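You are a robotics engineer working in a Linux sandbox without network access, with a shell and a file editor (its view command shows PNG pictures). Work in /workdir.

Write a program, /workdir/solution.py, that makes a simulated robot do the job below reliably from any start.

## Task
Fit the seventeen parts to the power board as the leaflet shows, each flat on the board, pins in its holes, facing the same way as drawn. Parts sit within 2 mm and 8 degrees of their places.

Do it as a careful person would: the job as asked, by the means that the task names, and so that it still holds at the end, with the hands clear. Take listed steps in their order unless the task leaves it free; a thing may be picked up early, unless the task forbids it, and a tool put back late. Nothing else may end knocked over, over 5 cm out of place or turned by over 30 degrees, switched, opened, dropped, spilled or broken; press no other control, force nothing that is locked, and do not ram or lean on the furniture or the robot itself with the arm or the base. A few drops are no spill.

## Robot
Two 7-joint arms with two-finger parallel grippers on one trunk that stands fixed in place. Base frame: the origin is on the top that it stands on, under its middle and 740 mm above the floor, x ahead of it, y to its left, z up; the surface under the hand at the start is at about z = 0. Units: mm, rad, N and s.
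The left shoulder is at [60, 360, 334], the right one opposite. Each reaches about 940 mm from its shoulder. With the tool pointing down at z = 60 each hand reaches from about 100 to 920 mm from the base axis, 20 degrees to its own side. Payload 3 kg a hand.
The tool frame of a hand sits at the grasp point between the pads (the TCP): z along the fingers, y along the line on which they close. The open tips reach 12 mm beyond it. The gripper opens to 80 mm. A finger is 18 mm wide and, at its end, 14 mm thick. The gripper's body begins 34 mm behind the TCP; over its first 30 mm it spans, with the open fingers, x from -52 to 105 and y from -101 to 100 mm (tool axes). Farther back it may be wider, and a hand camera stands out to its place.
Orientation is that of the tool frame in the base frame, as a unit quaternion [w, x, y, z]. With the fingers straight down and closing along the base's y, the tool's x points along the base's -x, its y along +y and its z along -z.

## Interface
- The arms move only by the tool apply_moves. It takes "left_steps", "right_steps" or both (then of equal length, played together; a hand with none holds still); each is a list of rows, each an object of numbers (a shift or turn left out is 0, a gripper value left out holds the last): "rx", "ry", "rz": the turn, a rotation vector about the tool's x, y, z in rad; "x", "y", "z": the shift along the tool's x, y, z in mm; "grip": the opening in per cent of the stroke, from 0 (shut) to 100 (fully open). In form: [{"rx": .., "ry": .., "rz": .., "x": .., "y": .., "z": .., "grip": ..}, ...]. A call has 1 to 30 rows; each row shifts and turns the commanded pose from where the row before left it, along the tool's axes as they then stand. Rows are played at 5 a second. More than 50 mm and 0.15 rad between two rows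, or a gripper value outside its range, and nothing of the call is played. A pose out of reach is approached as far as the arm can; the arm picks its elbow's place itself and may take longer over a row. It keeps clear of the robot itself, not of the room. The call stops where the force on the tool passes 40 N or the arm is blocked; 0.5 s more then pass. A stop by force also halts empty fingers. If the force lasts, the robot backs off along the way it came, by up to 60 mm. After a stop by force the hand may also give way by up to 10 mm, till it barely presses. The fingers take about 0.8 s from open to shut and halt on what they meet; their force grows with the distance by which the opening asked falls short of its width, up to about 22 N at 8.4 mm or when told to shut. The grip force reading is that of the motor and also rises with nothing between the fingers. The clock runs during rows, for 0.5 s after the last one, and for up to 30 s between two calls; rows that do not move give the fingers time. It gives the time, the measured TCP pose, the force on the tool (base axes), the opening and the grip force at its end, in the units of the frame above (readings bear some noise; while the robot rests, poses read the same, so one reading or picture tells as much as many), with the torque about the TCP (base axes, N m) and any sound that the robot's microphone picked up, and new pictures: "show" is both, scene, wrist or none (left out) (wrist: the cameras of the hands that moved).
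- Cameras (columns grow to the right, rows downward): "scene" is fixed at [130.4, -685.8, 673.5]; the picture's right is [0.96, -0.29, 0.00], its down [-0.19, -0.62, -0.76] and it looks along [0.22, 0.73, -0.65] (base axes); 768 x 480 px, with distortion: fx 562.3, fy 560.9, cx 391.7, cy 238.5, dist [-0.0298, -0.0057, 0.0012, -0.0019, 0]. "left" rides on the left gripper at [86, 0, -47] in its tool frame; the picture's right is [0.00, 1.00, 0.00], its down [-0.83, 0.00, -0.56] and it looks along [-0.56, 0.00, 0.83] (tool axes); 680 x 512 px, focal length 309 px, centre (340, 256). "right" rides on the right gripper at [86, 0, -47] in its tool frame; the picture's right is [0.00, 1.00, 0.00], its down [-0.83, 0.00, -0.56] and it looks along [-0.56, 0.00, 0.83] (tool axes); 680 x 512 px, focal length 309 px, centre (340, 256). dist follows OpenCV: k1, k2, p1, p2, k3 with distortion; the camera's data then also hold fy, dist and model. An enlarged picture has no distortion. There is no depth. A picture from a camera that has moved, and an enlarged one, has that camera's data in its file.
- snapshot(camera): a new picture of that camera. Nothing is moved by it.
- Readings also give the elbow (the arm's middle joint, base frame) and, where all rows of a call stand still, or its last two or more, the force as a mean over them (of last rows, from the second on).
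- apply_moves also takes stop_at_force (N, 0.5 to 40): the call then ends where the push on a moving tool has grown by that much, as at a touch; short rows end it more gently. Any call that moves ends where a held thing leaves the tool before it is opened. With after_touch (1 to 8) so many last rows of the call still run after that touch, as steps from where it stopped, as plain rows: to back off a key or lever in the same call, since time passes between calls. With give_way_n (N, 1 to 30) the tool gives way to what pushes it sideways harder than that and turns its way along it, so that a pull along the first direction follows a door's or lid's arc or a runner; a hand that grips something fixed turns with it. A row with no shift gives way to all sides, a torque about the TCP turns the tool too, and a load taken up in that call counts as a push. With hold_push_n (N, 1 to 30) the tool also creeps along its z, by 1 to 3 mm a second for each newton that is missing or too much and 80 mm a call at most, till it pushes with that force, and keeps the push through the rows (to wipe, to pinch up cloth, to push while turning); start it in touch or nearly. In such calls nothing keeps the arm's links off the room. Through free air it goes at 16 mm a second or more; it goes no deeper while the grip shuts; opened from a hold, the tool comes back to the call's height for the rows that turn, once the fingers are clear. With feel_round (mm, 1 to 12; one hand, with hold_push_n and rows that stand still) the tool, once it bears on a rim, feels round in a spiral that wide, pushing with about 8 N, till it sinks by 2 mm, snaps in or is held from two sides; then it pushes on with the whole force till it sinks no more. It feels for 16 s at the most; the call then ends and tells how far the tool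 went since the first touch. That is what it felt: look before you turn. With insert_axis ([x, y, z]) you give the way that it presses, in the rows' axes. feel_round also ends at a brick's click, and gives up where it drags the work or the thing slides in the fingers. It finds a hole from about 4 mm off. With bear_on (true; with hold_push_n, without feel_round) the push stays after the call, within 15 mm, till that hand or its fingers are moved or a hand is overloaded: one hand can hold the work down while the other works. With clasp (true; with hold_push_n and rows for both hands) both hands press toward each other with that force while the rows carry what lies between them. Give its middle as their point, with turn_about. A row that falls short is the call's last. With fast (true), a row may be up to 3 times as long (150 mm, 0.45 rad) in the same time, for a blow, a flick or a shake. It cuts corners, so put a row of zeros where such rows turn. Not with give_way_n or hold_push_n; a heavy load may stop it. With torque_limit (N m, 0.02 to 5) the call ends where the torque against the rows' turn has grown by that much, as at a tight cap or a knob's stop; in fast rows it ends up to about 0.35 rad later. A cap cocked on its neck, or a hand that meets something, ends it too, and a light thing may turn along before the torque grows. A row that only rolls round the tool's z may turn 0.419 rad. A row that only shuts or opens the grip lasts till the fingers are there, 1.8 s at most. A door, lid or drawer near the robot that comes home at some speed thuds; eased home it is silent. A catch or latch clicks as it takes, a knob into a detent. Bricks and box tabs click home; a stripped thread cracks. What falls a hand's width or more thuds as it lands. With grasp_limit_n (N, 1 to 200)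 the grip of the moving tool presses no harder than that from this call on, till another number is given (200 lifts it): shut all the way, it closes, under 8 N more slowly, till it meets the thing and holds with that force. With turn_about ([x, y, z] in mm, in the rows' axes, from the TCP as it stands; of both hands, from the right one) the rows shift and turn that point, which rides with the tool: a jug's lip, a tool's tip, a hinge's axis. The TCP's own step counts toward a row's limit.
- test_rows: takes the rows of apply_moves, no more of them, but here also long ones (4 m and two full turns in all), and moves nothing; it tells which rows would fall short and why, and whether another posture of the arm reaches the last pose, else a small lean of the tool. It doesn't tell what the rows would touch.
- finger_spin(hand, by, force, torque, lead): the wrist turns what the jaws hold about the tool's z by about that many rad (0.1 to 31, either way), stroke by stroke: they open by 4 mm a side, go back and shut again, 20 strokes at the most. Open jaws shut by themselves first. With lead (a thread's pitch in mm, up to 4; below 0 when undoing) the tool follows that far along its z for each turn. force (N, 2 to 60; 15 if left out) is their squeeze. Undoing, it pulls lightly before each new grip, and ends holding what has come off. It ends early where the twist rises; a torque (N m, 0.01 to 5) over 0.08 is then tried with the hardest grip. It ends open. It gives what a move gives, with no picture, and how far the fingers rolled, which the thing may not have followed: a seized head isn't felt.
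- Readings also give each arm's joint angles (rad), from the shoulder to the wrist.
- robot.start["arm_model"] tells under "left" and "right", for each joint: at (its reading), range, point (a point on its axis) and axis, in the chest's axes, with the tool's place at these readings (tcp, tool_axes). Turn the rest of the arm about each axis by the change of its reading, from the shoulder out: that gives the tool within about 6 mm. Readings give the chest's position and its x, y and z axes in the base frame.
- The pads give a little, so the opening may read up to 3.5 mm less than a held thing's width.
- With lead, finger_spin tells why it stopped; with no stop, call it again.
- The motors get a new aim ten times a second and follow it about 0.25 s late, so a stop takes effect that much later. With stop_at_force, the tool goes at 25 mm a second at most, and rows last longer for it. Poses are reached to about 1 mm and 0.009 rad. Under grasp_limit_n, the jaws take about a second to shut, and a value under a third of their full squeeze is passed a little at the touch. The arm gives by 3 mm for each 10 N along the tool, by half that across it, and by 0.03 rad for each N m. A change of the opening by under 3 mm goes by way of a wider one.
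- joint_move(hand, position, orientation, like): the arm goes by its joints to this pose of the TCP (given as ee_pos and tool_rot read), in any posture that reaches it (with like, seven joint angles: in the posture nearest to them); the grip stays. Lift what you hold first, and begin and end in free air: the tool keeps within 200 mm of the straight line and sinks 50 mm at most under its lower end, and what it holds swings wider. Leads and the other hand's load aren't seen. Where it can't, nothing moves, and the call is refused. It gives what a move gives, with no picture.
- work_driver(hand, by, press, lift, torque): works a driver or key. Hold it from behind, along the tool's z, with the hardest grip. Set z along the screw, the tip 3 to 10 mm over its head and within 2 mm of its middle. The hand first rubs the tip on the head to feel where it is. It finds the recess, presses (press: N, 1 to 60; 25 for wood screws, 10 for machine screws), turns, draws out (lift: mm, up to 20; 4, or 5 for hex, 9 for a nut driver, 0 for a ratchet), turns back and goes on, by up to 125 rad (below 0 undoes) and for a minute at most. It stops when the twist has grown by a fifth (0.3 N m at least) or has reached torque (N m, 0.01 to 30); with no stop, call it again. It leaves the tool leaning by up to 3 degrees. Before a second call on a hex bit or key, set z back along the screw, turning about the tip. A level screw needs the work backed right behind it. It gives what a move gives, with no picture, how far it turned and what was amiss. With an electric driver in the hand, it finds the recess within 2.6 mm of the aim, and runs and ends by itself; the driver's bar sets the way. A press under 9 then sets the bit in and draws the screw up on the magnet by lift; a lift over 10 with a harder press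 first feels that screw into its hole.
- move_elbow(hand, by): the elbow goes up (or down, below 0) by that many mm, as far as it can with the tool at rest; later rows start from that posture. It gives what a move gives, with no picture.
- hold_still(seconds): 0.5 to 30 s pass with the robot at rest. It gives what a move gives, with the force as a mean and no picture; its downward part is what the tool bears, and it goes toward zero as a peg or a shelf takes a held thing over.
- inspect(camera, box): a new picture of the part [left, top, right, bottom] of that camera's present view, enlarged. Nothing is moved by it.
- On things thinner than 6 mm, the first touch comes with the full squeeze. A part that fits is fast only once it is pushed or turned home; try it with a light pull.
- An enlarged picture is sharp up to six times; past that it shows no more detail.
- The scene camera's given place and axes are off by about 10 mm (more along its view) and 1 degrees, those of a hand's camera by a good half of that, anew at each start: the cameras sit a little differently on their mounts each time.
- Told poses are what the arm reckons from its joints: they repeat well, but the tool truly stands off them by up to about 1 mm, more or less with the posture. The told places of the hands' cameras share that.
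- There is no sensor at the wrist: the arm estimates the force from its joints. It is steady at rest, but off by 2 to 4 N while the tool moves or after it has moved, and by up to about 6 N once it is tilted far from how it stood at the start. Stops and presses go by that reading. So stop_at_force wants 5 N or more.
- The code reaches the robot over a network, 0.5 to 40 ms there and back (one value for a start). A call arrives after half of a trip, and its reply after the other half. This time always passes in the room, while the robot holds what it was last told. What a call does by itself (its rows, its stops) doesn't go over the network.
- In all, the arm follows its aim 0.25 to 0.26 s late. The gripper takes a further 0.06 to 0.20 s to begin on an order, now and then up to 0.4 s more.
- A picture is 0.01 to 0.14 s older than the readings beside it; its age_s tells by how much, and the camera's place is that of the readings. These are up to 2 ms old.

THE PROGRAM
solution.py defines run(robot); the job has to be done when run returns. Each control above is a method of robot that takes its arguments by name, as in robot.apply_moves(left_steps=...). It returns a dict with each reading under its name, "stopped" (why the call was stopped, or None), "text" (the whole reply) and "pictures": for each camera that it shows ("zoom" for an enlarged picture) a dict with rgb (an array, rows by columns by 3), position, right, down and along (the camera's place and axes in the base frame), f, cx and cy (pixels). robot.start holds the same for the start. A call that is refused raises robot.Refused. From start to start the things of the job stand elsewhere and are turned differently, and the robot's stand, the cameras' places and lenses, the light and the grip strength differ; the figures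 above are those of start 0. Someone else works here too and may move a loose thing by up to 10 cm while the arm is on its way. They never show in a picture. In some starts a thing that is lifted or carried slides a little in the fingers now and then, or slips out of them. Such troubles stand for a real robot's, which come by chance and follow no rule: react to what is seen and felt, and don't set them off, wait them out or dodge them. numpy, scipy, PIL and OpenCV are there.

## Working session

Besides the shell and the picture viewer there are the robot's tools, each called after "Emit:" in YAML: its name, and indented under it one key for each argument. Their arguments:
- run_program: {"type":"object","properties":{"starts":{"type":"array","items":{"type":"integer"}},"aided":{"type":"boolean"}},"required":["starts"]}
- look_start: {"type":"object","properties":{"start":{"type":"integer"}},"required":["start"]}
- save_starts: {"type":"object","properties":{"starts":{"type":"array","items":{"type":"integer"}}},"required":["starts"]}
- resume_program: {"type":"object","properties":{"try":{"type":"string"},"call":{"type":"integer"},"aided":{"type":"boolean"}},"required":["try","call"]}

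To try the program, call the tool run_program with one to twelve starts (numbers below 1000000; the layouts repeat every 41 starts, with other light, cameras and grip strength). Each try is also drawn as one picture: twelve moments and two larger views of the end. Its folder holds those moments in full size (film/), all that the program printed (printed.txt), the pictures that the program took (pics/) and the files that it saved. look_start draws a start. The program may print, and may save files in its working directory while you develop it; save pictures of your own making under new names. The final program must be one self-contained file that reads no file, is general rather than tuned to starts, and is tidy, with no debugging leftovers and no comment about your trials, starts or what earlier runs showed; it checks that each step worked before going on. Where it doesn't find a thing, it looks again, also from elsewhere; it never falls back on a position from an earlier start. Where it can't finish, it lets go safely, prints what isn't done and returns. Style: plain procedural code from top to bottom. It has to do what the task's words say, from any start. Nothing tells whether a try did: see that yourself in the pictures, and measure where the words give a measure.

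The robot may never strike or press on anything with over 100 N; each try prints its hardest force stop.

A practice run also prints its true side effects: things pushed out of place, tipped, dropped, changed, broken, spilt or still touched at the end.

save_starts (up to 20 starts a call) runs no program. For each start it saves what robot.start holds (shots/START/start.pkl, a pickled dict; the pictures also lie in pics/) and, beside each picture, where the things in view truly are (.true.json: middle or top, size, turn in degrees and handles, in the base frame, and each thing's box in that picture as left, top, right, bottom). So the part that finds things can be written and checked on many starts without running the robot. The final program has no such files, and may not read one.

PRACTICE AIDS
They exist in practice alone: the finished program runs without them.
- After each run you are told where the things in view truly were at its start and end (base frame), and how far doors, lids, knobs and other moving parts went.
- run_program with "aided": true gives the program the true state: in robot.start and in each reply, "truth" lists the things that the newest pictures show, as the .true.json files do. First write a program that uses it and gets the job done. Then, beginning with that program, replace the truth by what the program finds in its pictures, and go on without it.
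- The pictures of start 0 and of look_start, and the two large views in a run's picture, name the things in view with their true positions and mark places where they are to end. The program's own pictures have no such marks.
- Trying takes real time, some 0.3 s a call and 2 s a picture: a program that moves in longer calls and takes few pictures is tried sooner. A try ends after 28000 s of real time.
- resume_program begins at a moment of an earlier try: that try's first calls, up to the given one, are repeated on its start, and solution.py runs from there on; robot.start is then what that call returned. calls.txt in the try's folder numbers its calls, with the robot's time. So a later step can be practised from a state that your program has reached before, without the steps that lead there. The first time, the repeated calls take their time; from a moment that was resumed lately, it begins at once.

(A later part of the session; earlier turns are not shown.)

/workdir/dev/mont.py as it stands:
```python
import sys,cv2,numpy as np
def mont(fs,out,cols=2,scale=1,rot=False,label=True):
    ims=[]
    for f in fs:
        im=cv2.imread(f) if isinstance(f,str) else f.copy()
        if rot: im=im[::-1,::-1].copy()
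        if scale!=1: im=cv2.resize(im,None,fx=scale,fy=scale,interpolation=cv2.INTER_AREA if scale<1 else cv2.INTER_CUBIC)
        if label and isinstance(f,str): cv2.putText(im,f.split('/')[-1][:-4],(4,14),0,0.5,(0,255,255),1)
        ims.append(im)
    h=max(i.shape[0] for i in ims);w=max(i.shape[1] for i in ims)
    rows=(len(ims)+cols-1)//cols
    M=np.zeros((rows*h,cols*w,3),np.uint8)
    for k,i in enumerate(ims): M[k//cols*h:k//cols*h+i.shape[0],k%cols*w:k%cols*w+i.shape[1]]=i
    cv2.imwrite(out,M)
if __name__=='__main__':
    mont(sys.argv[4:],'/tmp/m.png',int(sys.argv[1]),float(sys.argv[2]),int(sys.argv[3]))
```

```bash
cd /workdir; cat src/60_plan*
```

```text
# ---------------------------------------------------------------- planning a move of a part

def faces(axis, xs, ys, zs):
    """A pair of faces for the fingers, across that axis of a box: their pose (y closes) and their half sizes."""
    pose, half, _ = box(xs, ys, zs)
    turn = [spin(2, np.pi / 2), np.eye(4), spin(0, np.pi / 2)][axis]
    return pose @ turn, np.abs(half @ turn[:3, :3])


def outer_faces(kind, axis):
    width, depth, height = SIZES[kind]
    depth = 5 if kind in ROUND_KINDS and axis == 0 else depth
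    return faces(axis, (-width / 2, width / 2), (-depth / 2, depth / 2), (-PIN_LENGTH * (axis == 2), height))


GRIPS = {kind: [outer_faces(kind, axis) for axis in ((0,) if kind in ROUND_KINDS else (0, 1))] for kind in PINS}
GRIPS["choke"] = [faces(0, (-11.5, 11.5), (-6, 6), (10, 19)), faces(1, (-9, 9), (-6.5, 6.5), (8, 24))]
GRIPS["transformer"] = [faces(0, (-17.3, 17.3), (-6, 6), (7, 31)), faces(1, (-10, 10), (-12.7, 12.7), (10, 27))]
GRIPS["heat sink"][1:] = [faces(1, (8 * side, 17.5 * side), (-6.9, 6.9), (0, 37.8)) for side in (1, -1)]
FACE_POINTS = grid(np.linspace(-0.85, 0.85, 7), [0], np.linspace(-0.85, 0.85, 7))
PAD_CORNERS = grid((-PAD_HALF_WIDTH, PAD_HALF_WIDTH), [0], [PAD_TIP])
STEADY_KINDS = ("buzzer", "choke", "transformer")
MOVE_COST = 7.0
SET_DOWN_TILTS = (-34 * DEGREE, 48 * DEGREE)


def moves_left(up):
    """How many moves a part may still need if its own z axis points up by that much: standing, lying or on its head."""
    return 1 if up > 0.75 else 2 if up > -0.75 else 3


def seat_of(hand, place):
    """The pose in which a part sits rightly at its place, as that arm reckons."""
    return cell.boards[hand].pose @ frame((*place[1:], 0))


def open_places():
    return [place for place in PLACES if not any(part.place == place for part in cell.parts)]


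def board_targets(hand, place):
    """The seats at a place on the board: two for a part that looks the same after a half turn."""
    board = SimpleNamespace(kind="board", pose=cell.boards[hand].pose, holes=holes_for(open_places()))
    return [SimpleNamespace(plate=board, seat=seat_of(hand, place) @ turn, cost=0.0)
            for turn in spin(2, [0.0] if place[0] in POLAR_KINDS else [0, np.pi])]


def way_out(pose):
    """The most upward direction in which the fingers slide off what is between them."""
    return unit(np.eye(3)[2] - pose[2, 1] * pose[:3, 1])


def crowding(poses, opening, width, boxes):
    """A cost for how near the hand comes to the boxes in each pose; infinite where it would touch."""
    riders = hand_boxes(opening, width)
    fingers, body = box_gaps(poses, riders[:6], boxes, 4.0), box_gaps(poses, riders[6:], boxes, 9.0)
    costs = 0.06 * ((4 - fingers) ** 2).sum(1) + 0.025 * ((9 - body) ** 2).sum(1)
    return np.where((fingers.min(1) > 0.3) & (body.min(1) > 1.5), costs, np.inf)


def setback_costs(part, poses):
    """A cost for tool poses like those in which work on the part has already failed."""
    costs = np.zeros(len(poses))
    for distance, angle in (apart(poses, failed) for failed in part.setbacks):
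        costs += 3 * np.exp(-(angle / 0.4) ** 2 - (distance / 30) ** 2)
    return costs


def onward_costs(kind, stands, place, boxes):
    """What it costs to take a part that stands in each of these poses from above, and on to its place."""
    costs = []
    for turn, hand in itertools.product(range(4), HANDS):
        grasp = frame((0, 0, SIZES[kind][2] + 3), (0, 0, turn * np.pi / 2)) @ FINGERS_DOWN
        width = SIZES[kind][1 - turn % 2]
        goals = np.array([*stands, *([target.seat for target in board_targets(hand, place)] if place else [])]) @ grasp
        own = crowding(goals, width + 5, width, boxes) + 0.5 * postures(hand, goals, boxes, PARKED)[1]
        costs.append(own[:len(stands)] + (min(own[len(stands):].min(), 10) if place else 0))
    return np.min(costs, 0)


def foam_targets(part, place, boxes):
    """The free seats in which the part's pins fit holes of the foam, each with the cost of going on from there."""
    pins, targets = cell.models[part.kind].tips * (1, 1, 0), []
    for pad in cell.fixtures[1:3]:
        for one, two in itertools.permutations(pad.holes, 2):
            if abs(length(two - one) - length(pins[1] - pins[0])) < 1.1:
                yaw = np.arctan2(*(two - one)[1::-1]) - np.arctan2(*(pins[1] - pins[0])[1::-1])
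                pose = frame((one + two) / 2, (0, 0, yaw)) @ frame(-(pins[0] + pins[1]) / 2)
                misfit = length(apply(pose, pins)[:, None] - pad.holes).min(1).max()
                free = box_gaps((pad.pose @ pose @ frame((0, 0, 6)))[None], BOUNDS[part.kind], boxes).min() > 4
                if misfit < 0.55 and free:
                    targets.append(SimpleNamespace(plate=pad, seat=pad.pose @ pose, cost=MOVE_COST + 10 * misfit ** 2))
    onward = onward_costs(part.kind, [target.seat for target in targets], place, boxes) if targets else []
    for target, cost in zip(targets, onward):
        target.cost += max(cost - 1.5, 0)
    return [target for target in targets if target.cost < np.inf]


def ways_to_hold(part):
    """The ways to turn the tool to a pair of the part's faces; in some, the closing fingers turn the part a little."""
    kind, level = part.kind, levelled(part.kind, part.pose)
    grips = [(*grip, 0.0) for grip in GRIPS[kind]] + [(*outer_faces(kind, 2), 3.0)]
    squared = [part.pose] + [level] * bool(apart(level, part.pose)[1] > 0.1)
    if kind in ROUND_KINDS:
        rolls = spin(2, np.arctan2(-part.pose[2, 0], part.pose[2, 1]) + np.radians(np.arange(0, 180, 20)))
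        grips[:1] = [(roll @ grips[0][0], *grips[0][1:]) for roll in rolls]
    if kind not in ROUND_KINDS or abs(level[2, 2]) < 0.5:
        squared += list(nudged(kind, level, np.outer((-0.5, -0.25, 0.25, 0.5), np.eye(6)[5])))
    turns = (spin(2, [0, np.pi])[:, None] @ spin(1, np.radians(np.arange(0, 360, 3.75)))).reshape(-1, 4, 4)
    body = apply(part.pose, np.vstack([cell.models[kind].body, cell.models[kind].tips]))
    ways = []
    for (face, half, cost), held in itertools.product(grips, squared):
        skew, picks = apart(held, part.pose)[1], held @ face @ turns
        across = (body - picks[0, :3, 3]) @ picks[0, :3, 1]
        slope = abs(picks[0, 2, 1])
        fine = skew < 0.01 and slope < 0.3 and abs(level[2, 2]) < 0.5
        usable = (picks[:, 2, 2] < -0.42) & (slope < 0.6) & (np.arange(len(turns)) % (1 if fine else 3) == 0)
        ways += [SimpleNamespace(held=held, grasp=face @ turn, width=2 * half[1], span=2 * np.abs(across).max(),
                                 patch=(FACE_POINTS * half) @ turn[:3, :3], area=4 * half[0] * half[2], holds=None,
                                 cost=cost + 5 * skew + 2 * slope + 1.5 * (1 + pick[2, 2]))
                 for turn, pick in zip(turns[usable], picks[usable])]
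    return ways


def holds_of(part, way, boxes):
    """The grasps, slid over the faces, that hold well and stay clear: their poses, costs and offsets from the middle."""
    if way.holds is None:
        pick = way.held @ way.grasp
        shifts, out = grid(np.arange(-12, 12.1, 2), [0], np.arange(-28, 7, 2)), way_out(pick)
        tips = apply(pick, PAD_CORNERS)[:, 2].min() - abs(pick[2, 1]) * (way.span / 2 + 17) + shifts @ pick[2, :3]
        rises = np.maximum(ground_at(middle_of(part))[0] + 1.5 - tips, 0) / out[2]
        shifts = (shifts + np.outer(rises, out @ pick[:3, :3]))[rises < 2]
        patch, grasps = way.patch - shifts[:, None], way.grasp @ frame(shifts)
        along = np.minimum(PAD_TIP - patch[..., 2], patch[..., 2] - PAD_BACK)
        touch = np.clip(np.minimum(PAD_HALF_WIDTH - np.abs(patch[..., 0]), along) / 2.5, 0, 1) + 1e-6
        area = touch.mean(1) * way.area
        levers = apply(way.grasp, touch @ way.patch / touch.sum(1)[:, None]) - MIDDLES[part.kind]
        costs = np.where(area > min(14, 0.2 * way.area), 30 / area + 0.03 * length(levers), np.inf)
        for height in (40, 0, 18):
            usable = np.isfinite(costs)
            own = crowding(frame(out * height) @ way.held @ grasps[usable], way.span + 4.5, way.width, boxes)
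            costs[usable] += np.where(np.isfinite(own) & (height > 0), 0, own)
        way.holds = [values[np.isfinite(costs)] for values in (grasps, costs, levers)]
    return way.holds


def leaned(kind, grasps, leans):
    """The tool poses, in a seat's axes, that put the pins in while the part still leans about the closing line."""
    tips = frame((0, 0, -PIN_LENGTH))
    turns = tips @ frame(turn=grasps[..., :3, 1] * np.asarray(leans)[..., None]) @ inverse(tips)
    turns[..., 2, 3] -= apply(turns, cell.models[kind].body)[..., 2].min(-1)
    return turns @ grasps


def leans_for(kind, grasp):
    """The leans with which a part that is held so may go into holes, so that the tool tilts less, and their costs."""
    tilt = np.arctan2(grasp[2, 0], -grasp[2, 2])
    leans = -np.sign(tilt) * np.radians(np.arange(0, 16, 3) if abs(tilt) > 24 * DEGREE else [0])
    gapes = np.abs(np.sin(leans)) * (grasp[1::-1, 1] ** 2 @ SIZES[kind][:2]) / 2
    costs = 2.5 * np.abs(tilt + leans) + 3 * abs(grasp[2, 1]) + 0.8 * gapes + 0.6 * gapes ** 2
    usable = (gapes < 1.55) & (np.abs(tilt + leans - 8 * DEGREE) < 55 * DEGREE) & (abs(grasp[2, 1]) < 0.3)
    return leans[usable], costs[usable]


def end_in_holes(hand, part, way, boxes, targets):
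    """The best plan that ends with the part's pins in the holes of one of the targets."""
    (grasps, costs, levers), (leans, lean_costs) = holds_of(part, way, boxes), leans_for(part.kind, way.grasp)
    if not len(grasps) or not targets:
        return None
    local = leaned(part.kind, way.grasp, leans) @ inverse(way.grasp) @ grasps[:, None]
    goals = np.array([target.seat for target in targets])[:, None, None] @ local
    joints, efforts = postures(hand, goals[:, costs.argmin(), len(leans) // 2], boxes, way.joints)
    efforts = 0.5 * efforts + setback_costs(part, goals[:, costs.argmin(), 0]) + [target.cost for target in targets]
    efforts += apart(goals[:, 0, 0], way.held)[0] / 400
    costs = (costs + 0.12 * length(levers[:, :2]))[:, None] + lean_costs
    costs = efforts[:, None, None] + costs + 0.2 * np.maximum(4 - apply(local, PAD_CORNERS)[..., 2].min(-1), 0)
    best = SimpleNamespace(way=way, cost=np.inf)
    for batch in np.split(np.argsort(costs, None)[:np.isfinite(costs).sum()], [20, 100, 300, 700, 1500])[:-1]:
        at = np.unravel_index(batch, costs.shape)
        if len(batch) and costs[at][0] + 0.8 < best.cost:
            totals = costs[at] + crowding(goals[at], way.width + 4, way.width, boxes)
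            target, grasp, lean = np.array(at)[:, totals.argmin()]
            if totals.min() < best.cost:
                best = SimpleNamespace(way=way, cost=totals.min(), grasp=grasps[grasp], target=targets[target],
                                       lean=leans[lean], joints=joints[target])
    return best if best.cost < np.inf else None


def rests_for(kind, grasp):
    """The ways to lay a part that is held so on the foam: which side is up, how the tool tilts, and the cost."""
    rests = []
    tilt = np.arctan2(*-grasp[np.abs(grasp[:3, 1]).argmin() if abs(grasp[2, 1]) > 0.5 else 2, [0, 2]])
    for tilt in (np.arange(4) * np.pi / 2 - tilt + np.pi) % (2 * np.pi) - np.pi:
        ahead, across, down = (grasp @ spin(1, -tilt))[:3, :3].T
        base, breadth, height = np.abs([ahead, across, down]) ** 2 @ SIZES[kind]
        standing = down[2] < -0.5
        lean = abs(tilt - np.clip(tilt, *SET_DOWN_TILTS)) / (0.25 if standing else np.arctan2(base, height))
        cost = MOVE_COST * moves_left(-down[2]) + 6 * lean ** 2 + (3 if standing else 0.3 * height / min(base, breadth))
        if lean < 0.7 and (kind in STEADY_KINDS or not standing):
            rests.append(SimpleNamespace(up=-down, tilt=np.clip(tilt, *SET_DOWN_TILTS), cost=cost))
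    return rests


def release_poses(kind, grasps, tilt):
    """The tool poses that lay a part down at the origin, and how far it then still has to sink."""
    poses = np.tile(FINGERS_DOWN @ spin(1, tilt), (len(grasps), 1, 1))
    parts = poses @ inverse(grasps)
    bottoms = apply(parts, np.vstack([cell.models[kind].body, cell.models[kind].tips]))[..., 2].min(1)
    lowest = np.minimum(bottoms, apply(poses[0], PAD_CORNERS)[:, 2].min() - 1.0)
    poses[:, :3, 3] = -np.c_[apply(parts, MIDDLES[kind])[:, :2], lowest]
    return poses, bottoms - lowest


def end_on_foam(hand, part, way, boxes, rest):
    """The best plan that ends with the part resting so on the foam; its spot is chosen later."""
    grasps, costs, _ = holds_of(part, way, boxes)
    if not len(grasps):
        return None
    releases, sinks = release_poses(part.kind, grasps, rest.tilt)
    costs = costs + np.where(sinks < 4, 0.25 * sinks + 0.08 * sinks ** 2, np.inf)
    plan = SimpleNamespace(way=way, cost=rest.cost + costs.min(), grasp=grasps[costs.argmin()], target=None, rest=rest,
                           release=releases[costs.argmin()])
    return plan if plan.cost < np.inf else None


def find_spot(hand, part, plan, boxes):
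    """Puts the plan's release on the foam where the part can well be picked up again; tells whether there is room."""
    lying, width = plan.release @ inverse(plan.grasp), plan.way.width
    onward = lying[:3, 2 if abs(lying[2, 2]) < 0.5 else 1]
    again = frame((0, 0, 17), (0, 0, np.arctan2(onward[1], onward[0]))) @ FINGERS_DOWN
    again, flatter = again @ spin(1, np.radians((45, 57)) * (lying[2, 2] < 0.5))
    choices = grid(range(-60, 61, 20), range(-60, 61, 20), [0], [0], [0], np.radians(range(0, 360, 30)))
    spots = np.concatenate([pad.pose @ frame(choices[:, :3], choices[:, 3:]) for pad in cell.fixtures[1:3]])
    room = point_gaps(spots[:, :3, 3] + (0, 0, 8), [own for own in boxes if own[0][2, 3] > 15]).min(1)
    room -= length(SIZES[part.kind]) / 2
    shift, turn = apart(spots @ plan.release, plan.way.held @ plan.grasp)
    costs = shift / 300 + 0.3 * turn + np.maximum(45 - room, 0) / 12 + setback_costs(part, spots @ plan.release)
    costs += np.maximum(400 - length(spots[:, :2, 3] - (60, 360 * SIDE[hand])), 0) / 100
    for batch in np.split(np.argsort(costs + 100 * (room < 12))[:(room >= 12).sum()], [150, 400]):
        totals = costs[batch] + sum(crowding(spots[batch] @ pose, plan.way.span + 12, width, boxes)
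                                    for pose in (plan.release, again))
        totals += 0.5 * np.minimum(crowding(spots[batch] @ flatter, width + 6, width, boxes), 4)
        chosen = np.argsort(totals)[:min(np.isfinite(totals).sum(), 40)]
        if len(chosen):
            joints, efforts = postures(hand, spots[batch[chosen]] @ plan.release, boxes, plan.way.joints)
            efforts += np.min([postures(taker, spots[batch[chosen]] @ again, boxes, PARKED)[1] for taker in HANDS], 0)
            best = np.argmin(totals[chosen] + efforts)
            if np.isfinite(efforts[best]):
                plan.release, plan.joints = spots[batch[chosen[best]]] @ plan.release, joints[best]
                return True
    return False


def best_plan(hand, part, place, ways, boxes):
    """The best of the ways with its end: at the place if there is one and that works, else on the foam."""
    ends, plans = [], []
    on_foam = functools.cache(lambda: foam_targets(part, place, boxes))
    for way in ways:
        least = way.cost + leans_for(part.kind, way.grasp)[1].min(initial=np.inf)
        # A standing buzzer's turn shows only by its pins, and the camera sees those only from low down.
        if least < np.inf and (part.kind != "buzzer" or way.held[2, 2] < 0.75 or way.grasp[2, 0] < -0.33):
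            ends += [(least, way, "board")] * bool(place) + [(least + MOVE_COST, way, "holes")]
        ends += [(way.cost + rest.cost, way, rest) for rest in rests_for(part.kind, way.grasp)]
    for least, way, end in sorted(ends, key=lambda end: end[0]) + [(np.inf, None, None)]:
        while plans and plans[0].cost < least + 2.0:
            best = plans.pop(0)
            if best.target or find_spot(hand, part, best, boxes):
                return best
        if end in ("board", "holes"):
            plan = end_in_holes(hand, part, way, boxes, board_targets(hand, place) if end == "board" else on_foam())
        else:
            plan = end and end_on_foam(hand, part, way, boxes, end)
        if plan:
            plan.cost += way.cost
            plans = sorted(plans + [plan], key=lambda plan: plan.cost)
    return None


def plan_move(hand, part, place):
    """The best next move of a loose part with that hand."""
    boxes, ways = obstacles(part), ways_to_hold(part)
    picks = np.array([frame((0, 0, 8)) @ way.held @ way.grasp for way in ways])
    joints, efforts = postures(hand, picks, boxes)
    for way, own, cost in zip(ways, joints, 0.5 * efforts + setback_costs(part, picks)):
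        way.joints, way.cost = own, way.cost + cost
    return best_plan(hand, part, place, [way for way in ways if way.cost < np.inf], boxes)


def plan_end(hand, place):
    """The best end for the move of the part that the hand holds, as it really sits in the fingers."""
    part = cell.load[hand]
    grasp, width = inverse(part.in_hand), width_of(hand) + 0.5
    way = SimpleNamespace(held=part.pose, grasp=grasp, width=width, span=width, cost=0.0, joints=joints_of(hand),
                          holds=(grasp[None], np.zeros(1), np.zeros((1, 3))))
    return best_plan(hand, part, place, [way], [(pose, half, margin - 0.6) for pose, half, margin in obstacles(part)])
```

```bash
cd /workdir; cat src/70_handle* src/80_run*; cat dev/dbg.py; cat dev/lib.py; cat dev/ed.py dev/lg.sh dev/mk.sh
```

```text
# ---------------------------------------------------------------- handling the parts

def raised(pose, height):
    return frame(way_out(pose) * height) @ pose


def touch_down(hand, goal, step=5.0):
    """Moves the tool slowly to the goal, stopping at a touch; tells how far short of it the tool ends."""
    slide(hand, goal, step, stop_at_force=7)
    return apart(tool(hand), goal)[0]


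def hover(hand, goal, part, before):
    """Takes the tool through free air to a pose near the part's work."""
    joints, effort = postures(hand, goal[None], obstacles(part), before)
    return bool(np.isfinite(effort[0])) and go(hand, joints[0])


def widest_opening(pose, span, boxes):
    """How far the fingers may open round a part there while they keep about as far off other things as off it."""
    def gaps(margin):
        return box_gaps(np.array([pose, raised(pose, 12)]), finger_boxes(span + 2 * margin), boxes).min(0)

    roomy = [margin for margin in (3, 4, 5.5, 7) if np.all(gaps(margin) > np.minimum(gaps(2.2) - 0.3, 0.6 * margin))]
    return span + 2 * max(roomy, default=2.2)


def glance(hand, part, pose):
    """A fine view of a part near the fingers, taken from where the hand is."""
    point = apply(pose, MIDDLES[part.kind])
    return prepare(take_picture(hand, point, 85), all_but(part), point, 40, 0.3)


def quality_of(kind, pose, views):
    return np.divide(*agreement(kind, pose[None], views, 3))[0]


def pick_up(hand, part, plan):
    """Grips the part as planned and lifts it; tells whether the hand holds it."""
    way, pick = plan.way, plan.way.held @ plan.grasp
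    opening = widest_opening(pick, way.span, obstacles(part))
    set_grip(hand, opening)
    if not hover(hand, raised(pick, 38), part, way.joints):
        return False
    view = glance(hand, part, part.pose)
    seen = polish(part.kind, part.pose, [view], (0.3, 0.3, 0.1, 0.003, 0.003, 0.01), (4, 3, 2, 1.5, 1))
    shift = apply(seen, MIDDLES[part.kind]) - middle_of(part)
    if quality_of(part.kind, seen, [view]) < 0.2 - 0.1 * len(part.setbacks) or length(shift) > 3.5:
        return False
    pick = frame(shift) @ pick
    slide(hand, raised(pick, 22), 8)
    if touch_down(hand, pick) < 3:
        if cell.reading["stopped"]:
            slide(hand, raised(tool(hand), 1.2))
        part.in_hand = inverse(tool(hand)) @ pick @ inverse(plan.grasp)
        part.in_hand[1, 3] = inverse(plan.grasp)[1, 3]
        set_grip(hand, 0)
        if abs(width_of(hand) + 1 - way.width) < 3:
            cell.load[hand], part.views = part, []
            slide(hand, frame((0, 0, 12)) @ cell.aim[hand], 6)
            slide(hand, frame((0, 0, 28)) @ cell.aim[hand], 14)
            return still_holds(hand)
        set_grip(hand, max(opening, width_of(hand) + 5))
    slide(hand, raised(pick, 45), 12)
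    look_again(middle_of(part))
    return False


def still_holds(hand):
    """Tells whether the part is still between the fingers; if it is not, looks for it."""
    part = cell.load[hand]
    if part is None or width_of(hand) > 4 and not cell.reading["stopped"]:
        return part is not None
    set_grip(hand, 0)
    if width_of(hand) > 4:
        return True
    cell.load[hand], part.pose = None, frame((*tool(hand)[:2, 3], 0))
    look_again(middle_of(part))
    return False


def measure_hold(hand):
    """Finds from a picture how the part sits in the fingers; it may have slid or turned there."""
    part = cell.load[hand]
    kind, view = part.kind, glance(hand, part, tool(hand) @ part.in_hand)
    view.tool = np.eye(4)
    slides = grid(range(-8, 9, 2), [0], range(-8, 9, 2), [0], np.radians(range(-30, 31, 6)), [0])
    slid = search(kind, nudged(kind, part.in_hand, slides), [view], np.array([1.5, 0.5, 1.5, 0, 0.1, 0]), False)[0]
    poses = [polish(kind, pose, [view], (slack, 0.2, slack, 0.002, slack / 30, 0.002))
             for pose, slack in ((part.in_hand, 0.25), (slid, 3.0))]
    qualities = [quality_of(kind, pose, [view]) for pose in poses]
    moved = qualities[1] > qualities[0] + 0.08
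    part.in_hand, part.views = poses[int(moved)], [view] + part.views * (not moved)
    if kind in ROUND_KINDS:
        poses = part.in_hand @ spin(2, np.radians(np.arange(-90, 90, 3) if kind == "buzzer" else np.arange(-12, 13, 2)))
        part.in_hand = poses[agreement(kind, poses, part.views, 3)[0].argmax()]


def let_go(hand):
    """Opens the fingers as far as there is room, and lifts them off the part."""
    part, pose = cell.load[hand], tool(hand)
    set_grip(hand, widest_opening(pose, width_of(hand) + 1, obstacles(part)))
    cell.load[hand], part.pose = None, pose @ part.in_hand
    slide(hand, raised(pose, 36), 9)


def set_down(hand, plan):
    """Lays the held part on the foam as planned; tells whether it did."""
    part = cell.load[hand]
    part.setbacks.append(plan.release)
    if not hover(hand, raised(plan.release, 22), part, plan.joints):
        return False
    touch_down(hand, plan.release)
    let_go(hand)
    part.pose = lowered(part.kind, levelled(part.kind, part.pose)[None])[0]
    return True


def press(hand, force, **options):
    """Pushes the held part down with that force."""
    down = (-tool(hand)[2, :3]).tolist()
    cell.reading = cell.robot.apply_moves(**{hand + "_steps": [{"z": 0.0}] * 4}, hold_push_n=force, insert_axis=down,
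                                          **options)
    cell.aim[hand] = tool(hand)


def insert(hand, plan):
    """Lines the held part up over its holes and lowers its pins into them; gives the seat if they went in."""
    def goal_for(seat):
        return seat @ leaned(part.kind, inverse(part.in_hand), plan.lean)

    part, plate, seat = cell.load[hand], plan.target.plate, plan.target.seat
    part.setbacks.append(goal_for(seat))
    if not hover(hand, frame((0, 0, 32)) @ goal_for(seat), part, plan.joints):
        return None
    seat = fit_holes(take_picture(hand), plate, (1, 1, 1, 1e-4, 1e-4, 1e-4))[0] @ inverse(plate.pose) @ seat
    for twist in np.radians((0, 0, 10, -10, 20, -20) if part.kind == "buzzer" else (0, 0)):
        if not still_holds(hand):
            break
        measure_hold(hand)
        goal = goal_for(seat @ spin(2, twist))
        if box_gaps(goal[None], hand_boxes(width_of(hand) + 3), obstacles(part)).min() < -0.5:
            break
        if touch_down(hand, frame((0, 0, 7)) @ goal) < 4:
            lag = np.clip((goal - tool(hand))[:2, 3], -1, 1)
            touch_down(hand, frame((*lag, -1.2)) @ goal, 1)
            pins = apply(inverse(seat) @ goal @ part.in_hand, cell.models[part.kind].tips)
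            halfway = goal[2, 3] - pins[:, 2].max() / 2
            if tool(hand)[2, 3] > halfway:
                press(hand, 10, feel_round=3)
            if tool(hand)[2, 3] < halfway and width_of(hand) > 4:
                return seat
        slide(hand, frame((0, 0, 24)) @ tool(hand), 6)
    return None


def press_home(hand, plan, seat):
    """Presses a part whose pins are in its holes flat on the board; one that leans is first let sink upright."""
    part = cell.load[hand]
    if plan.lean:
        set_grip(hand, width_of(hand) + 4.5)
        slide(hand, frame((*(seat @ inverse(part.in_hand) - tool(hand))[:2, 3], 0)) @ tool(hand))
        part.in_hand = inverse(tool(hand)) @ seat
        set_grip(hand, 0)
    press(hand, 14)


def is_seated(kind, seat, views):
    """Whether the views show a part of that kind flat in its seat and facing the right way."""
    pose = polish(kind, seat, views, (0.5, 0.5, 0.1 * len(views), 0.02, 0.02, 0.02))
    distance, angle = mismatch(kind, pose, seat)
    quality, turned = (quality_of(kind, pose @ spin(2, turn), views) for turn in (0, np.pi))
    return distance < 2 and angle < 6 * DEGREE and quality > 0.15 and quality > turned - 0.04


def check_place(part, place):
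    """Looks closely at a part that should sit at its place, and tells whether it does."""
    hand = hands_for(middle_of(part))[0]
    if not examine(hand, part):
        return False
    distance, angle = mismatch(part.kind, part.pose, seat_of(hand, place))
    return distance < 2.2 and angle < 7 * DEGREE


def stand_in_holes(hand, plan, place):
    """Stands the held part in the planned holes of the board or the foam; tells whether it was let go there."""
    part, seat, on_board = cell.load[hand], insert(hand, plan), plan.target.plate.kind == "board"
    if seat is None:
        return False
    if on_board:
        press_home(hand, plan, seat)
    let_go(hand)
    part.pose, part.checked = seat, is_seated(part.kind, seat, [glance(hand, part, seat)])
    if on_board and (part.checked or check_place(part, place)):
        part.pose, part.place = seat, place
    return True


def deliver(hand, place):
    """Takes the held part to its place or to the foam; where neither works, lowers it onto what is below it."""
    for attempt in range(6):
        measure_hold(hand)
        plan = plan_end(hand, place if attempt < 2 else None)
        if plan is None:
            break
        if (stand_in_holes(hand, plan, place) if plan.target else set_down(hand, plan)) or not still_holds(hand):
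            return
    touch_down(hand, frame((0, 0, -tool(hand)[2, 3])) @ tool(hand))
    let_go(hand)


def move_part(part, place):
    """Takes a part one move nearer to sitting at its place, or to the foam; tells whether there was a way to."""
    plans = {}
    for hand in hands_for(middle_of(part)):
        plans[hand] = plan_move(hand, part, place)
        if plans[hand] and plans[hand].cost < MOVE_COST * (moves_left(part.pose[2, 2]) - 0.3):
            break
    hand = min(plans, key=lambda hand: plans[hand].cost if plans[hand] else np.inf)
    if not part.checked:
        if not examine(hand, part):
            return True
        plans[hand] = plan_move(hand, part, place)
    plan, part.checked = plans[hand], False
    if plan and pick_up(hand, part, plan):
        deliver(hand, place)
    elif plan:
        part.setbacks.append(plan.way.held @ plan.grasp)
    return plan is not None


# ---------------------------------------------------------------- the job

def fill(place):
    """Works on the parts of the place's kind until one of them sits there; tells whether that happened."""
    for _ in range(12):
        loose = [part for part in cell.parts if not part.place]
        own = sorted((part for part in loose if part.kind == place[0]),
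                     key=lambda part: moves_left(part.pose[2, 2]) + 0.15 * len(part.setbacks) - part.pose[2, 3] / 50)
        if not own:
            survey()
        elif not any(move_part(part, place) for part in own):
            near = sorted(loose, key=lambda part: length(middle_of(part) - middle_of(own[0])))[1:4]
            any(move_part(part, None) for part in near if length(middle_of(part) - middle_of(own[0])) < 60)
        if place not in open_places():
            return True
    return False


def run(robot):
    vars(cell).update(robot=robot, reading=robot.start, wall=610, fixtures=[], parts=[], refuted=[], tints={}, boards={},
                      barred={hand: [] for hand in HANDS}, load=dict.fromkeys(HANDS), mounts=dict.fromkeys(HANDS, CAMERA_MOUNT),
                      models={kind: build_model(kind) for kind in SOLIDS}, random=np.random.default_rng(0))
    cell.aim = {hand: tool(hand) for hand in HANDS}
    if set_up():
        survey()
        for place in PLACES:
            fill(place)
    for hand in HANDS:
        park(hand)
    left = [f"{kind} at ({x}, {y})" for kind, x, y in open_places()]
    print("Not fitted: " + ", ".join(left) if left else "All seventeen parts are fitted.")

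# ---- development layer
import pickle, time, os
np.set_printoptions(suppress=True, precision=1, linewidth=170)
cv2.setNumThreads(1)
class _Stop(BaseException): pass
_LIMIT=[1500];_LOG=[];_TAG=['x'];_TRUTH=[[]]
def dbg(*a):
    with open('dbg.txt','a') as f: print(f"[{cell.reading['clock']:.0f}|{time.process_time():.0f}|{len(_LOG)}]",*a,file=f)
_take=take_picture
def take_picture(hand,point=None,span=0.0):
    p=_take(hand,point,span);n=len(_LOG);p.number=n
    cv2.imwrite(f'v{n:03d}.png',p.rgb[:,:,::-1],[cv2.IMWRITE_PNG_COMPRESSION,1])
    _LOG.append(dict(tag=_TAG[0],hand=hand,cam=dict(f=p.focal,cx=p.centre[0]+.5,cy=p.centre[1]+.5),file=f'v{n:03d}.png',tool=p.tool,width=p.opening,point=point,span=span,truth=_TRUTH[0],
        parts=[SimpleNamespace(kind=t.kind,pose=t.pose.copy(),doubt=t.doubt) for t in cell.parts]))
    _save()
    return p
def _save():
    pickle.dump(_LOG,open('log.pkl','wb'))
    pickle.dump({k:getattr(cell,k) for k in('mounts','tints','boards','fixtures','wall','unknown')},open('cell.pkl','wb'))
class _Spy:
    def __init__(s,r): s.r=r;s.Refused=r.Refused;s.start=r.start;s.n=0
    def __getattr__(s,name):
        def f(**k):
            s.n+=1
            if cell.reading['clock']>_LIMIT[0]: raise _Stop()
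            try: r=getattr(s.r,name)(**k)
            except s.Refused as e:
                dbg('REFUSED',s.n,name,str(e)[:60],k.get('hand'),'hand' in k and np.round(joints_of(k['hand']),2).tolist(),np.round(k.get('like',0),2).tolist(),np.round(k.get('position',0)).tolist());raise
            if r.get('truth'): _TRUTH[0]=r['truth']
            if r.get('stopped') and 'stop_at_force' not in k: dbg('STOPPED',s.n,name,str(r['stopped'])[:200])
            return r
        return f
_settle=settle
def settle(hand,goal):
    ok=_settle(hand,goal)
    if not ok and not cell.reading['stopped']: dbg('SHORT',cell.robot.n,hand,np.round(apart(tool(hand),goal),2).tolist(),goal[:3,3],np.round(joints_of(hand),2).tolist(),[l[:200] for l in cell.reading['text'].split('\n') if not l.startswith(('left','right','chest','clock','stops so'))])
    return ok
def pdesc(p):
    if p is None: return 'None'
    k=p.way.held@p.grasp;t=np.degrees(np.arctan2(p.grasp[2,0],-p.grasp[2,2]))
    return f"{p.target.plate.kind.upper() if p.target else 'lay%d'%moves_left(p.rest.up[2])} c{p.cost:.1f} w{p.way.width:.0f}/{p.way.span:.0f} t{np.degrees(np.arcsin(k[2,0])):.0f},{np.degrees(np.arcsin(k[2,1])):.0f}"+(f">{t+np.degrees(p.lean):.0f} l{np.degrees(p.lean):.0f}" if p.target else f">{np.degrees(p.rest.tilt):.0f}")
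#--
def _d(t,pose=None):
    pose=t.pose if pose is None else pose
    return f"{t.kind[:6]}{apply(pose,MIDDLES[t.kind]).round().astype(int).tolist()}t{np.degrees(np.arccos(np.clip(pose[2,2],-1,1))):.0f}y{np.degrees(np.arctan2(pose[1,0],pose[0,0])):.0f}"
def _delta(kind,a,b): return np.r_[apply(a,MIDDLES[kind])-apply(b,MIDDLES[kind]),np.degrees(turn_of(a@inverse(b)))].round(1).tolist()
def _wrap(name,after,before=None):
    f=globals()[name]
    def g(*a,**k):
        old=_TAG[0];_TAG[0]=name;pre=before(*a) if before else None
        r=f(*a,**k);_TAG[0]=old
        m=after(r,pre,*a)
        if m is not None: dbg(name,m)
        return r
    globals()[name]=g
_FIT=[None];_Q=[]
_wrap('fit_part',lambda r,p,*a:_FIT.__setitem__(0,r))
_wrap('quality_of',lambda r,p,*a:_Q.append(round(float(r),2)))
_wrap('survey',lambda r,p:f"{len(cell.parts)} missing {[k for k in PINS if missing(k)]} weak {[(_d(t),round(float(t.quality),2)) for t in cell.parts if t.quality<.3]}")
_wrap('look_again',lambda r,p,pt:f"{pt.round()} {len(cell.parts)} new {[_d(t) for t in cell.parts if not any(t is o for o in p)]}",lambda pt:list(cell.parts))
_wrap('examine',lambda r,p,h,t:f"{r} {h[0]} {_d(t)} q{_FIT[0].quality:.2f} l{_FIT[0].lead:.0f} moved {np.round(mismatch(t.kind,t.pose,p)*np.array([1,57.3])).tolist()}",lambda h,t:t.pose.copy())
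_wrap('pick_up',lambda r,p,h,t,pl:f"{r} #{p} {pdesc(pl)} q{_Q} w{width_of(h)}",lambda *a:(_Q.clear(),cell.robot.n)[1])
_wrap('measure_hold',lambda r,p,h:f"{_Q} {_delta(cell.load[h].kind,cell.load[h].in_hand,p)}",lambda h:(_Q.clear(),cell.load[h].in_hand.copy())[1])
_wrap('fit_holes',lambda r,p,pic,pl,sl:f"{r[1]} {(r[0]-pl.pose)[:3,3]}" if sl[0]==1 else None)
_wrap('plan_end',lambda r,p,h,pl:pdesc(r))
_wrap('touch_down',lambda r,p,h,g,*a:f"{(tool(h)-g)[:3,3]} F{cell.reading[h+'_contact_force']} {'stop' if 'the force' in str(cell.reading['stopped']) else cell.reading['stopped'] or ''}" if cell.reading['stopped'] or a==(1,) else None)
_wrap('press',lambda r,p,h,f:f"{f} {(tool(h)-p)[:3,3]} F{cell.reading[h+'_contact_force']} {str(cell.reading['stopped'] or '')[30:90]} z{(tool(h)@cell.load[h].in_hand)[2,3]:.1f}",lambda h,f:tool(h))
_wrap('set_down',lambda r,p,h,pl:f"{r} {_d(p)}",lambda h,pl:cell.load[h])
_wrap('insert',lambda r,p,h,pl:'FAILED' if r is None else None)
_wrap('low_way',lambda r,p,h,e:'NONE' if r is None else None)
def _state(part,place):
    d={k:v for k,v in vars(cell).items() if k not in('robot','models','ground','reading')}
    for t in cell.parts: t.views=[]
    pickle.dump((d,cell.reading|{'pictures':{}}),open(f'state{cell.robot.n}.pkl','wb'));dbg('-- move',cell.robot.n,_d(part))
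_wrap('move_part',lambda r,p,t,pl:None if r else 'NO PLAN',_state)
_wrap('is_seated',lambda r,p,k,s,v:f"{r} {_Q}",lambda *a:_Q.clear())
_wrap('fill',lambda r,p,pl:f"==== {r} {pl}")
_wrap('find_way',lambda r,p,h,e:None if r is not None else f"NONE {h} {np.round(joints_of(h),2).tolist()} {np.round(e,2).tolist()} {tool(h)[:3,3]} {links(h,e)[6,:3,3]}")
_run=run
def run(robot):
    try: _run(_Spy(robot))
    except _Stop: print('limit')
    print(round(cell.reading['clock']),round(time.process_time()),len(_LOG))
import glob,sys,os,pickle,time,json
os.environ.setdefault('OMP_NUM_THREADS','1');os.environ.setdefault('OPENBLAS_NUM_THREADS','1')
for _f in sorted(glob.glob('/workdir/src/*.py')): exec(compile(open(_f).read(),_f,'exec'))
cv2.setNumThreads(1)
sys.path.insert(0,'/workdir/dev')
from mont import mont
np.set_printoptions(suppress=True,precision=2,linewidth=170)
def init():
    cell.wall=610;cell.barred={h:[] for h in HANDS};cell.refuted=[];cell.fixtures=[];cell.parts=[];cell.unknown=[];cell.load={h:None for h in HANDS}
    cell.mounts={h:CAMERA_MOUNT for h in HANDS};cell.tints={h:np.ones(3)*100 for h in HANDS}
    if not hasattr(cell,'models'): cell.models={k:build_model(k) for k in SOLIDS}
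    cell.random=np.random.default_rng(0);map_ground()
def loadpics(run):
    out=[]
    for e in pickle.load(open(f'/workdir/runs/{run}/log.pkl','rb')):
        if e['hand'] not in HANDS: continue
        if 'r' in e: cell.reading=e['r'];e['tool']=tool(e['hand']);e['width']=width_of(e['hand'])
        c=e['cam']
        out.append(SimpleNamespace(hand=e['hand'],tool=e['tool'],opening=e['width'],focal=c['f'],centre=np.array([c['cx'],c['cy']])-.5,rgb=cv2.imread(f'/workdir/runs/{run}/'+e['file'])[:,:,::-1].copy(),tag=e['tag'],file=e['file'],e=e))
    return out
def overlay(pic,things,point=None,reach=32,size=340,color=(255,0,255),bright=1.0):
    im=np.clip(pic.rgb[:,:,::-1]*bright,0,255).astype(np.uint8).copy();z=1;lo=np.zeros(2)
    if point is not None:
        s=pic.focal/apply(inverse(camera_of(pic)),point)[2];z=size/(2*reach*s);lo=pixels(pic,point)-reach*s
        im=cv2.warpAffine(im,np.array([[z,0,-lo[0]*z],[0,z,-lo[1]*z]]),(size,size),flags=cv2.INTER_CUBIC)
    for t in things:
        e=outline(cell.models[t.kind],apply(inverse(t.pose),camera_of(pic)[:3,3]))
        uv=np.round((pixels(pic,apply(t.pose,e[:,:3]))-lo)*z).astype(int)
        ok=(uv>=0).all(1)&(uv[:,0]<im.shape[1])&(uv[:,1]<im.shape[0]);im[uv[ok,1],uv[ok,0]]=color
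    return im[::-1,::-1].copy()
def desc(t):
    c=apply(t.pose,[0,0,(SIZES[t.kind][2]-4.5)/2*(t.kind in PINS)])
    return f"{t.kind[:8]:8s} {np.round(c,1)} yaw {np.degrees(np.arctan2(t.pose[1,0],t.pose[0,0])):.1f} tilt {np.degrees(np.arccos(np.clip(t.pose[2,2],-1,1))):.1f}"+(f" s {t.score:.0f} q {t.quality:.2f} lead {t.lead:.0f}" if hasattr(t,'lead') else '')
def label(im,s):
    cv2.putText(im,s,(3,12),0,0.4,(0,255,255),1);return im
NAME={'heat sink':'heat sink','transformer':'transformer','striped relay':'relay','terminal block':'terminal block','can capacitor':'can capacitor','ring choke':'choke','film capacitor':'film capacitor','round buzzer':'buzzer','wide white socket':'white socket','small red socket':'red socket'}
RUNS={s:f'{"009" if s in(4,9,11) else "010"}_start{s}' for s in range(12)}
def loadrun(run):
    init()
    for k,v in pickle.load(open(f'/workdir/runs/{run}/cell.pkl','rb')).items(): setattr(cell,k,v)
    if not hasattr(cell.fixtures[0],'holes'):
        cell.fixtures[0].holes=holes_for(PLACES)
        for p in cell.fixtures[1:3]: p.pose=p.pose@frame((0,0,18),(0,0,-np.pi/2));p.holes=np.zeros((0,3))
        cell.boards={h:SimpleNamespace(kind='board',pose=b,holes=holes_for(PLACES)) for h,b in cell.boards.items()}
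    cell.unknown=cell.unknown[:1];map_ground();return loadpics(run)
def errs(f,t):
    c=apply(f.pose,[0,0,(SIZES[f.kind][2]-4.5)/2]);d=c-t['centre']
    tilt=np.degrees(np.arccos(np.clip(f.pose[2,2],-1,1)))-t.get('tilt',0)
    per=360 if f.kind in POLAR_KINDS else 180
    y=(np.degrees(np.arctan2(f.pose[1,0],f.pose[0,0]))-t['yaw']+per/2)%per-per/2
    return d,tilt,(0 if f.kind=='buzzer' or abs(f.pose[2,0])>.9 else y)
def fake():
    cell.reading={'clock':0}
    for h in HANDS:
        T=links(h,PARKED)[6];x,y,z,w=Rotation.from_matrix(T[:3,:3]).as_quat()
        cell.reading.update({h+'_joint angles':PARKED,h+'_ee_pos':T[:3,3],h+'_tool_rot':[w,x,y,z],h+'_grip_width':80})
def sub(f,a,b,all=False):
    f='/workdir/'+f;s=open(f).read(); assert s.count(a)>=1,(f,a); open(f,'w').write(s.replace(a,b) if all else s.replace(a,b,1))
def cut(f,a,b,new):
    f='/workdir/'+f;s=open(f).read();i=s.index(a);j=s.index(b,i) if b else len(s);open(f,'w').write(s[:i]+new+s[j:])
HEAD,GEO,ARM,MOD,VIS,LOOK,FIND,PLAN,HAND,RUN=['src/'+n+'.py' for n in '00_head 10_geom 20_arm 30_models 40_vision 50_look 55_find 60_plan 70_handle 80_run'.split()]
DBG='dev/dbg.py'
#!/bin/bash
# lg.sh run [from-time] [to-time] [exclude]
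awk -F'[][|]' -v a=${2:-0} -v b=${3:-99999} '$2>=a&&$2<=b' /workdir/runs/$1/dbg.txt | sed -e 's/, /,/g' -e 's/|[0-9]*|/|/' -e 's/it found no way there; nothing moved//' -e 's/; the commanded.*//' -e 's/  */ /g' | grep -v -E "${4:-measure_hold|examine True|plan_end|fit_holes|is_seated True}" | cut -c1-${5:-170}
#!/bin/bash
cd /workdir; cat src/*.py > solution.py; [ "$1" = final ] || cat dev/dbg.py $1 >> solution.py; python3 -c "import ast;ast.parse(open('solution.py').read())"; wc -l solution.py
```

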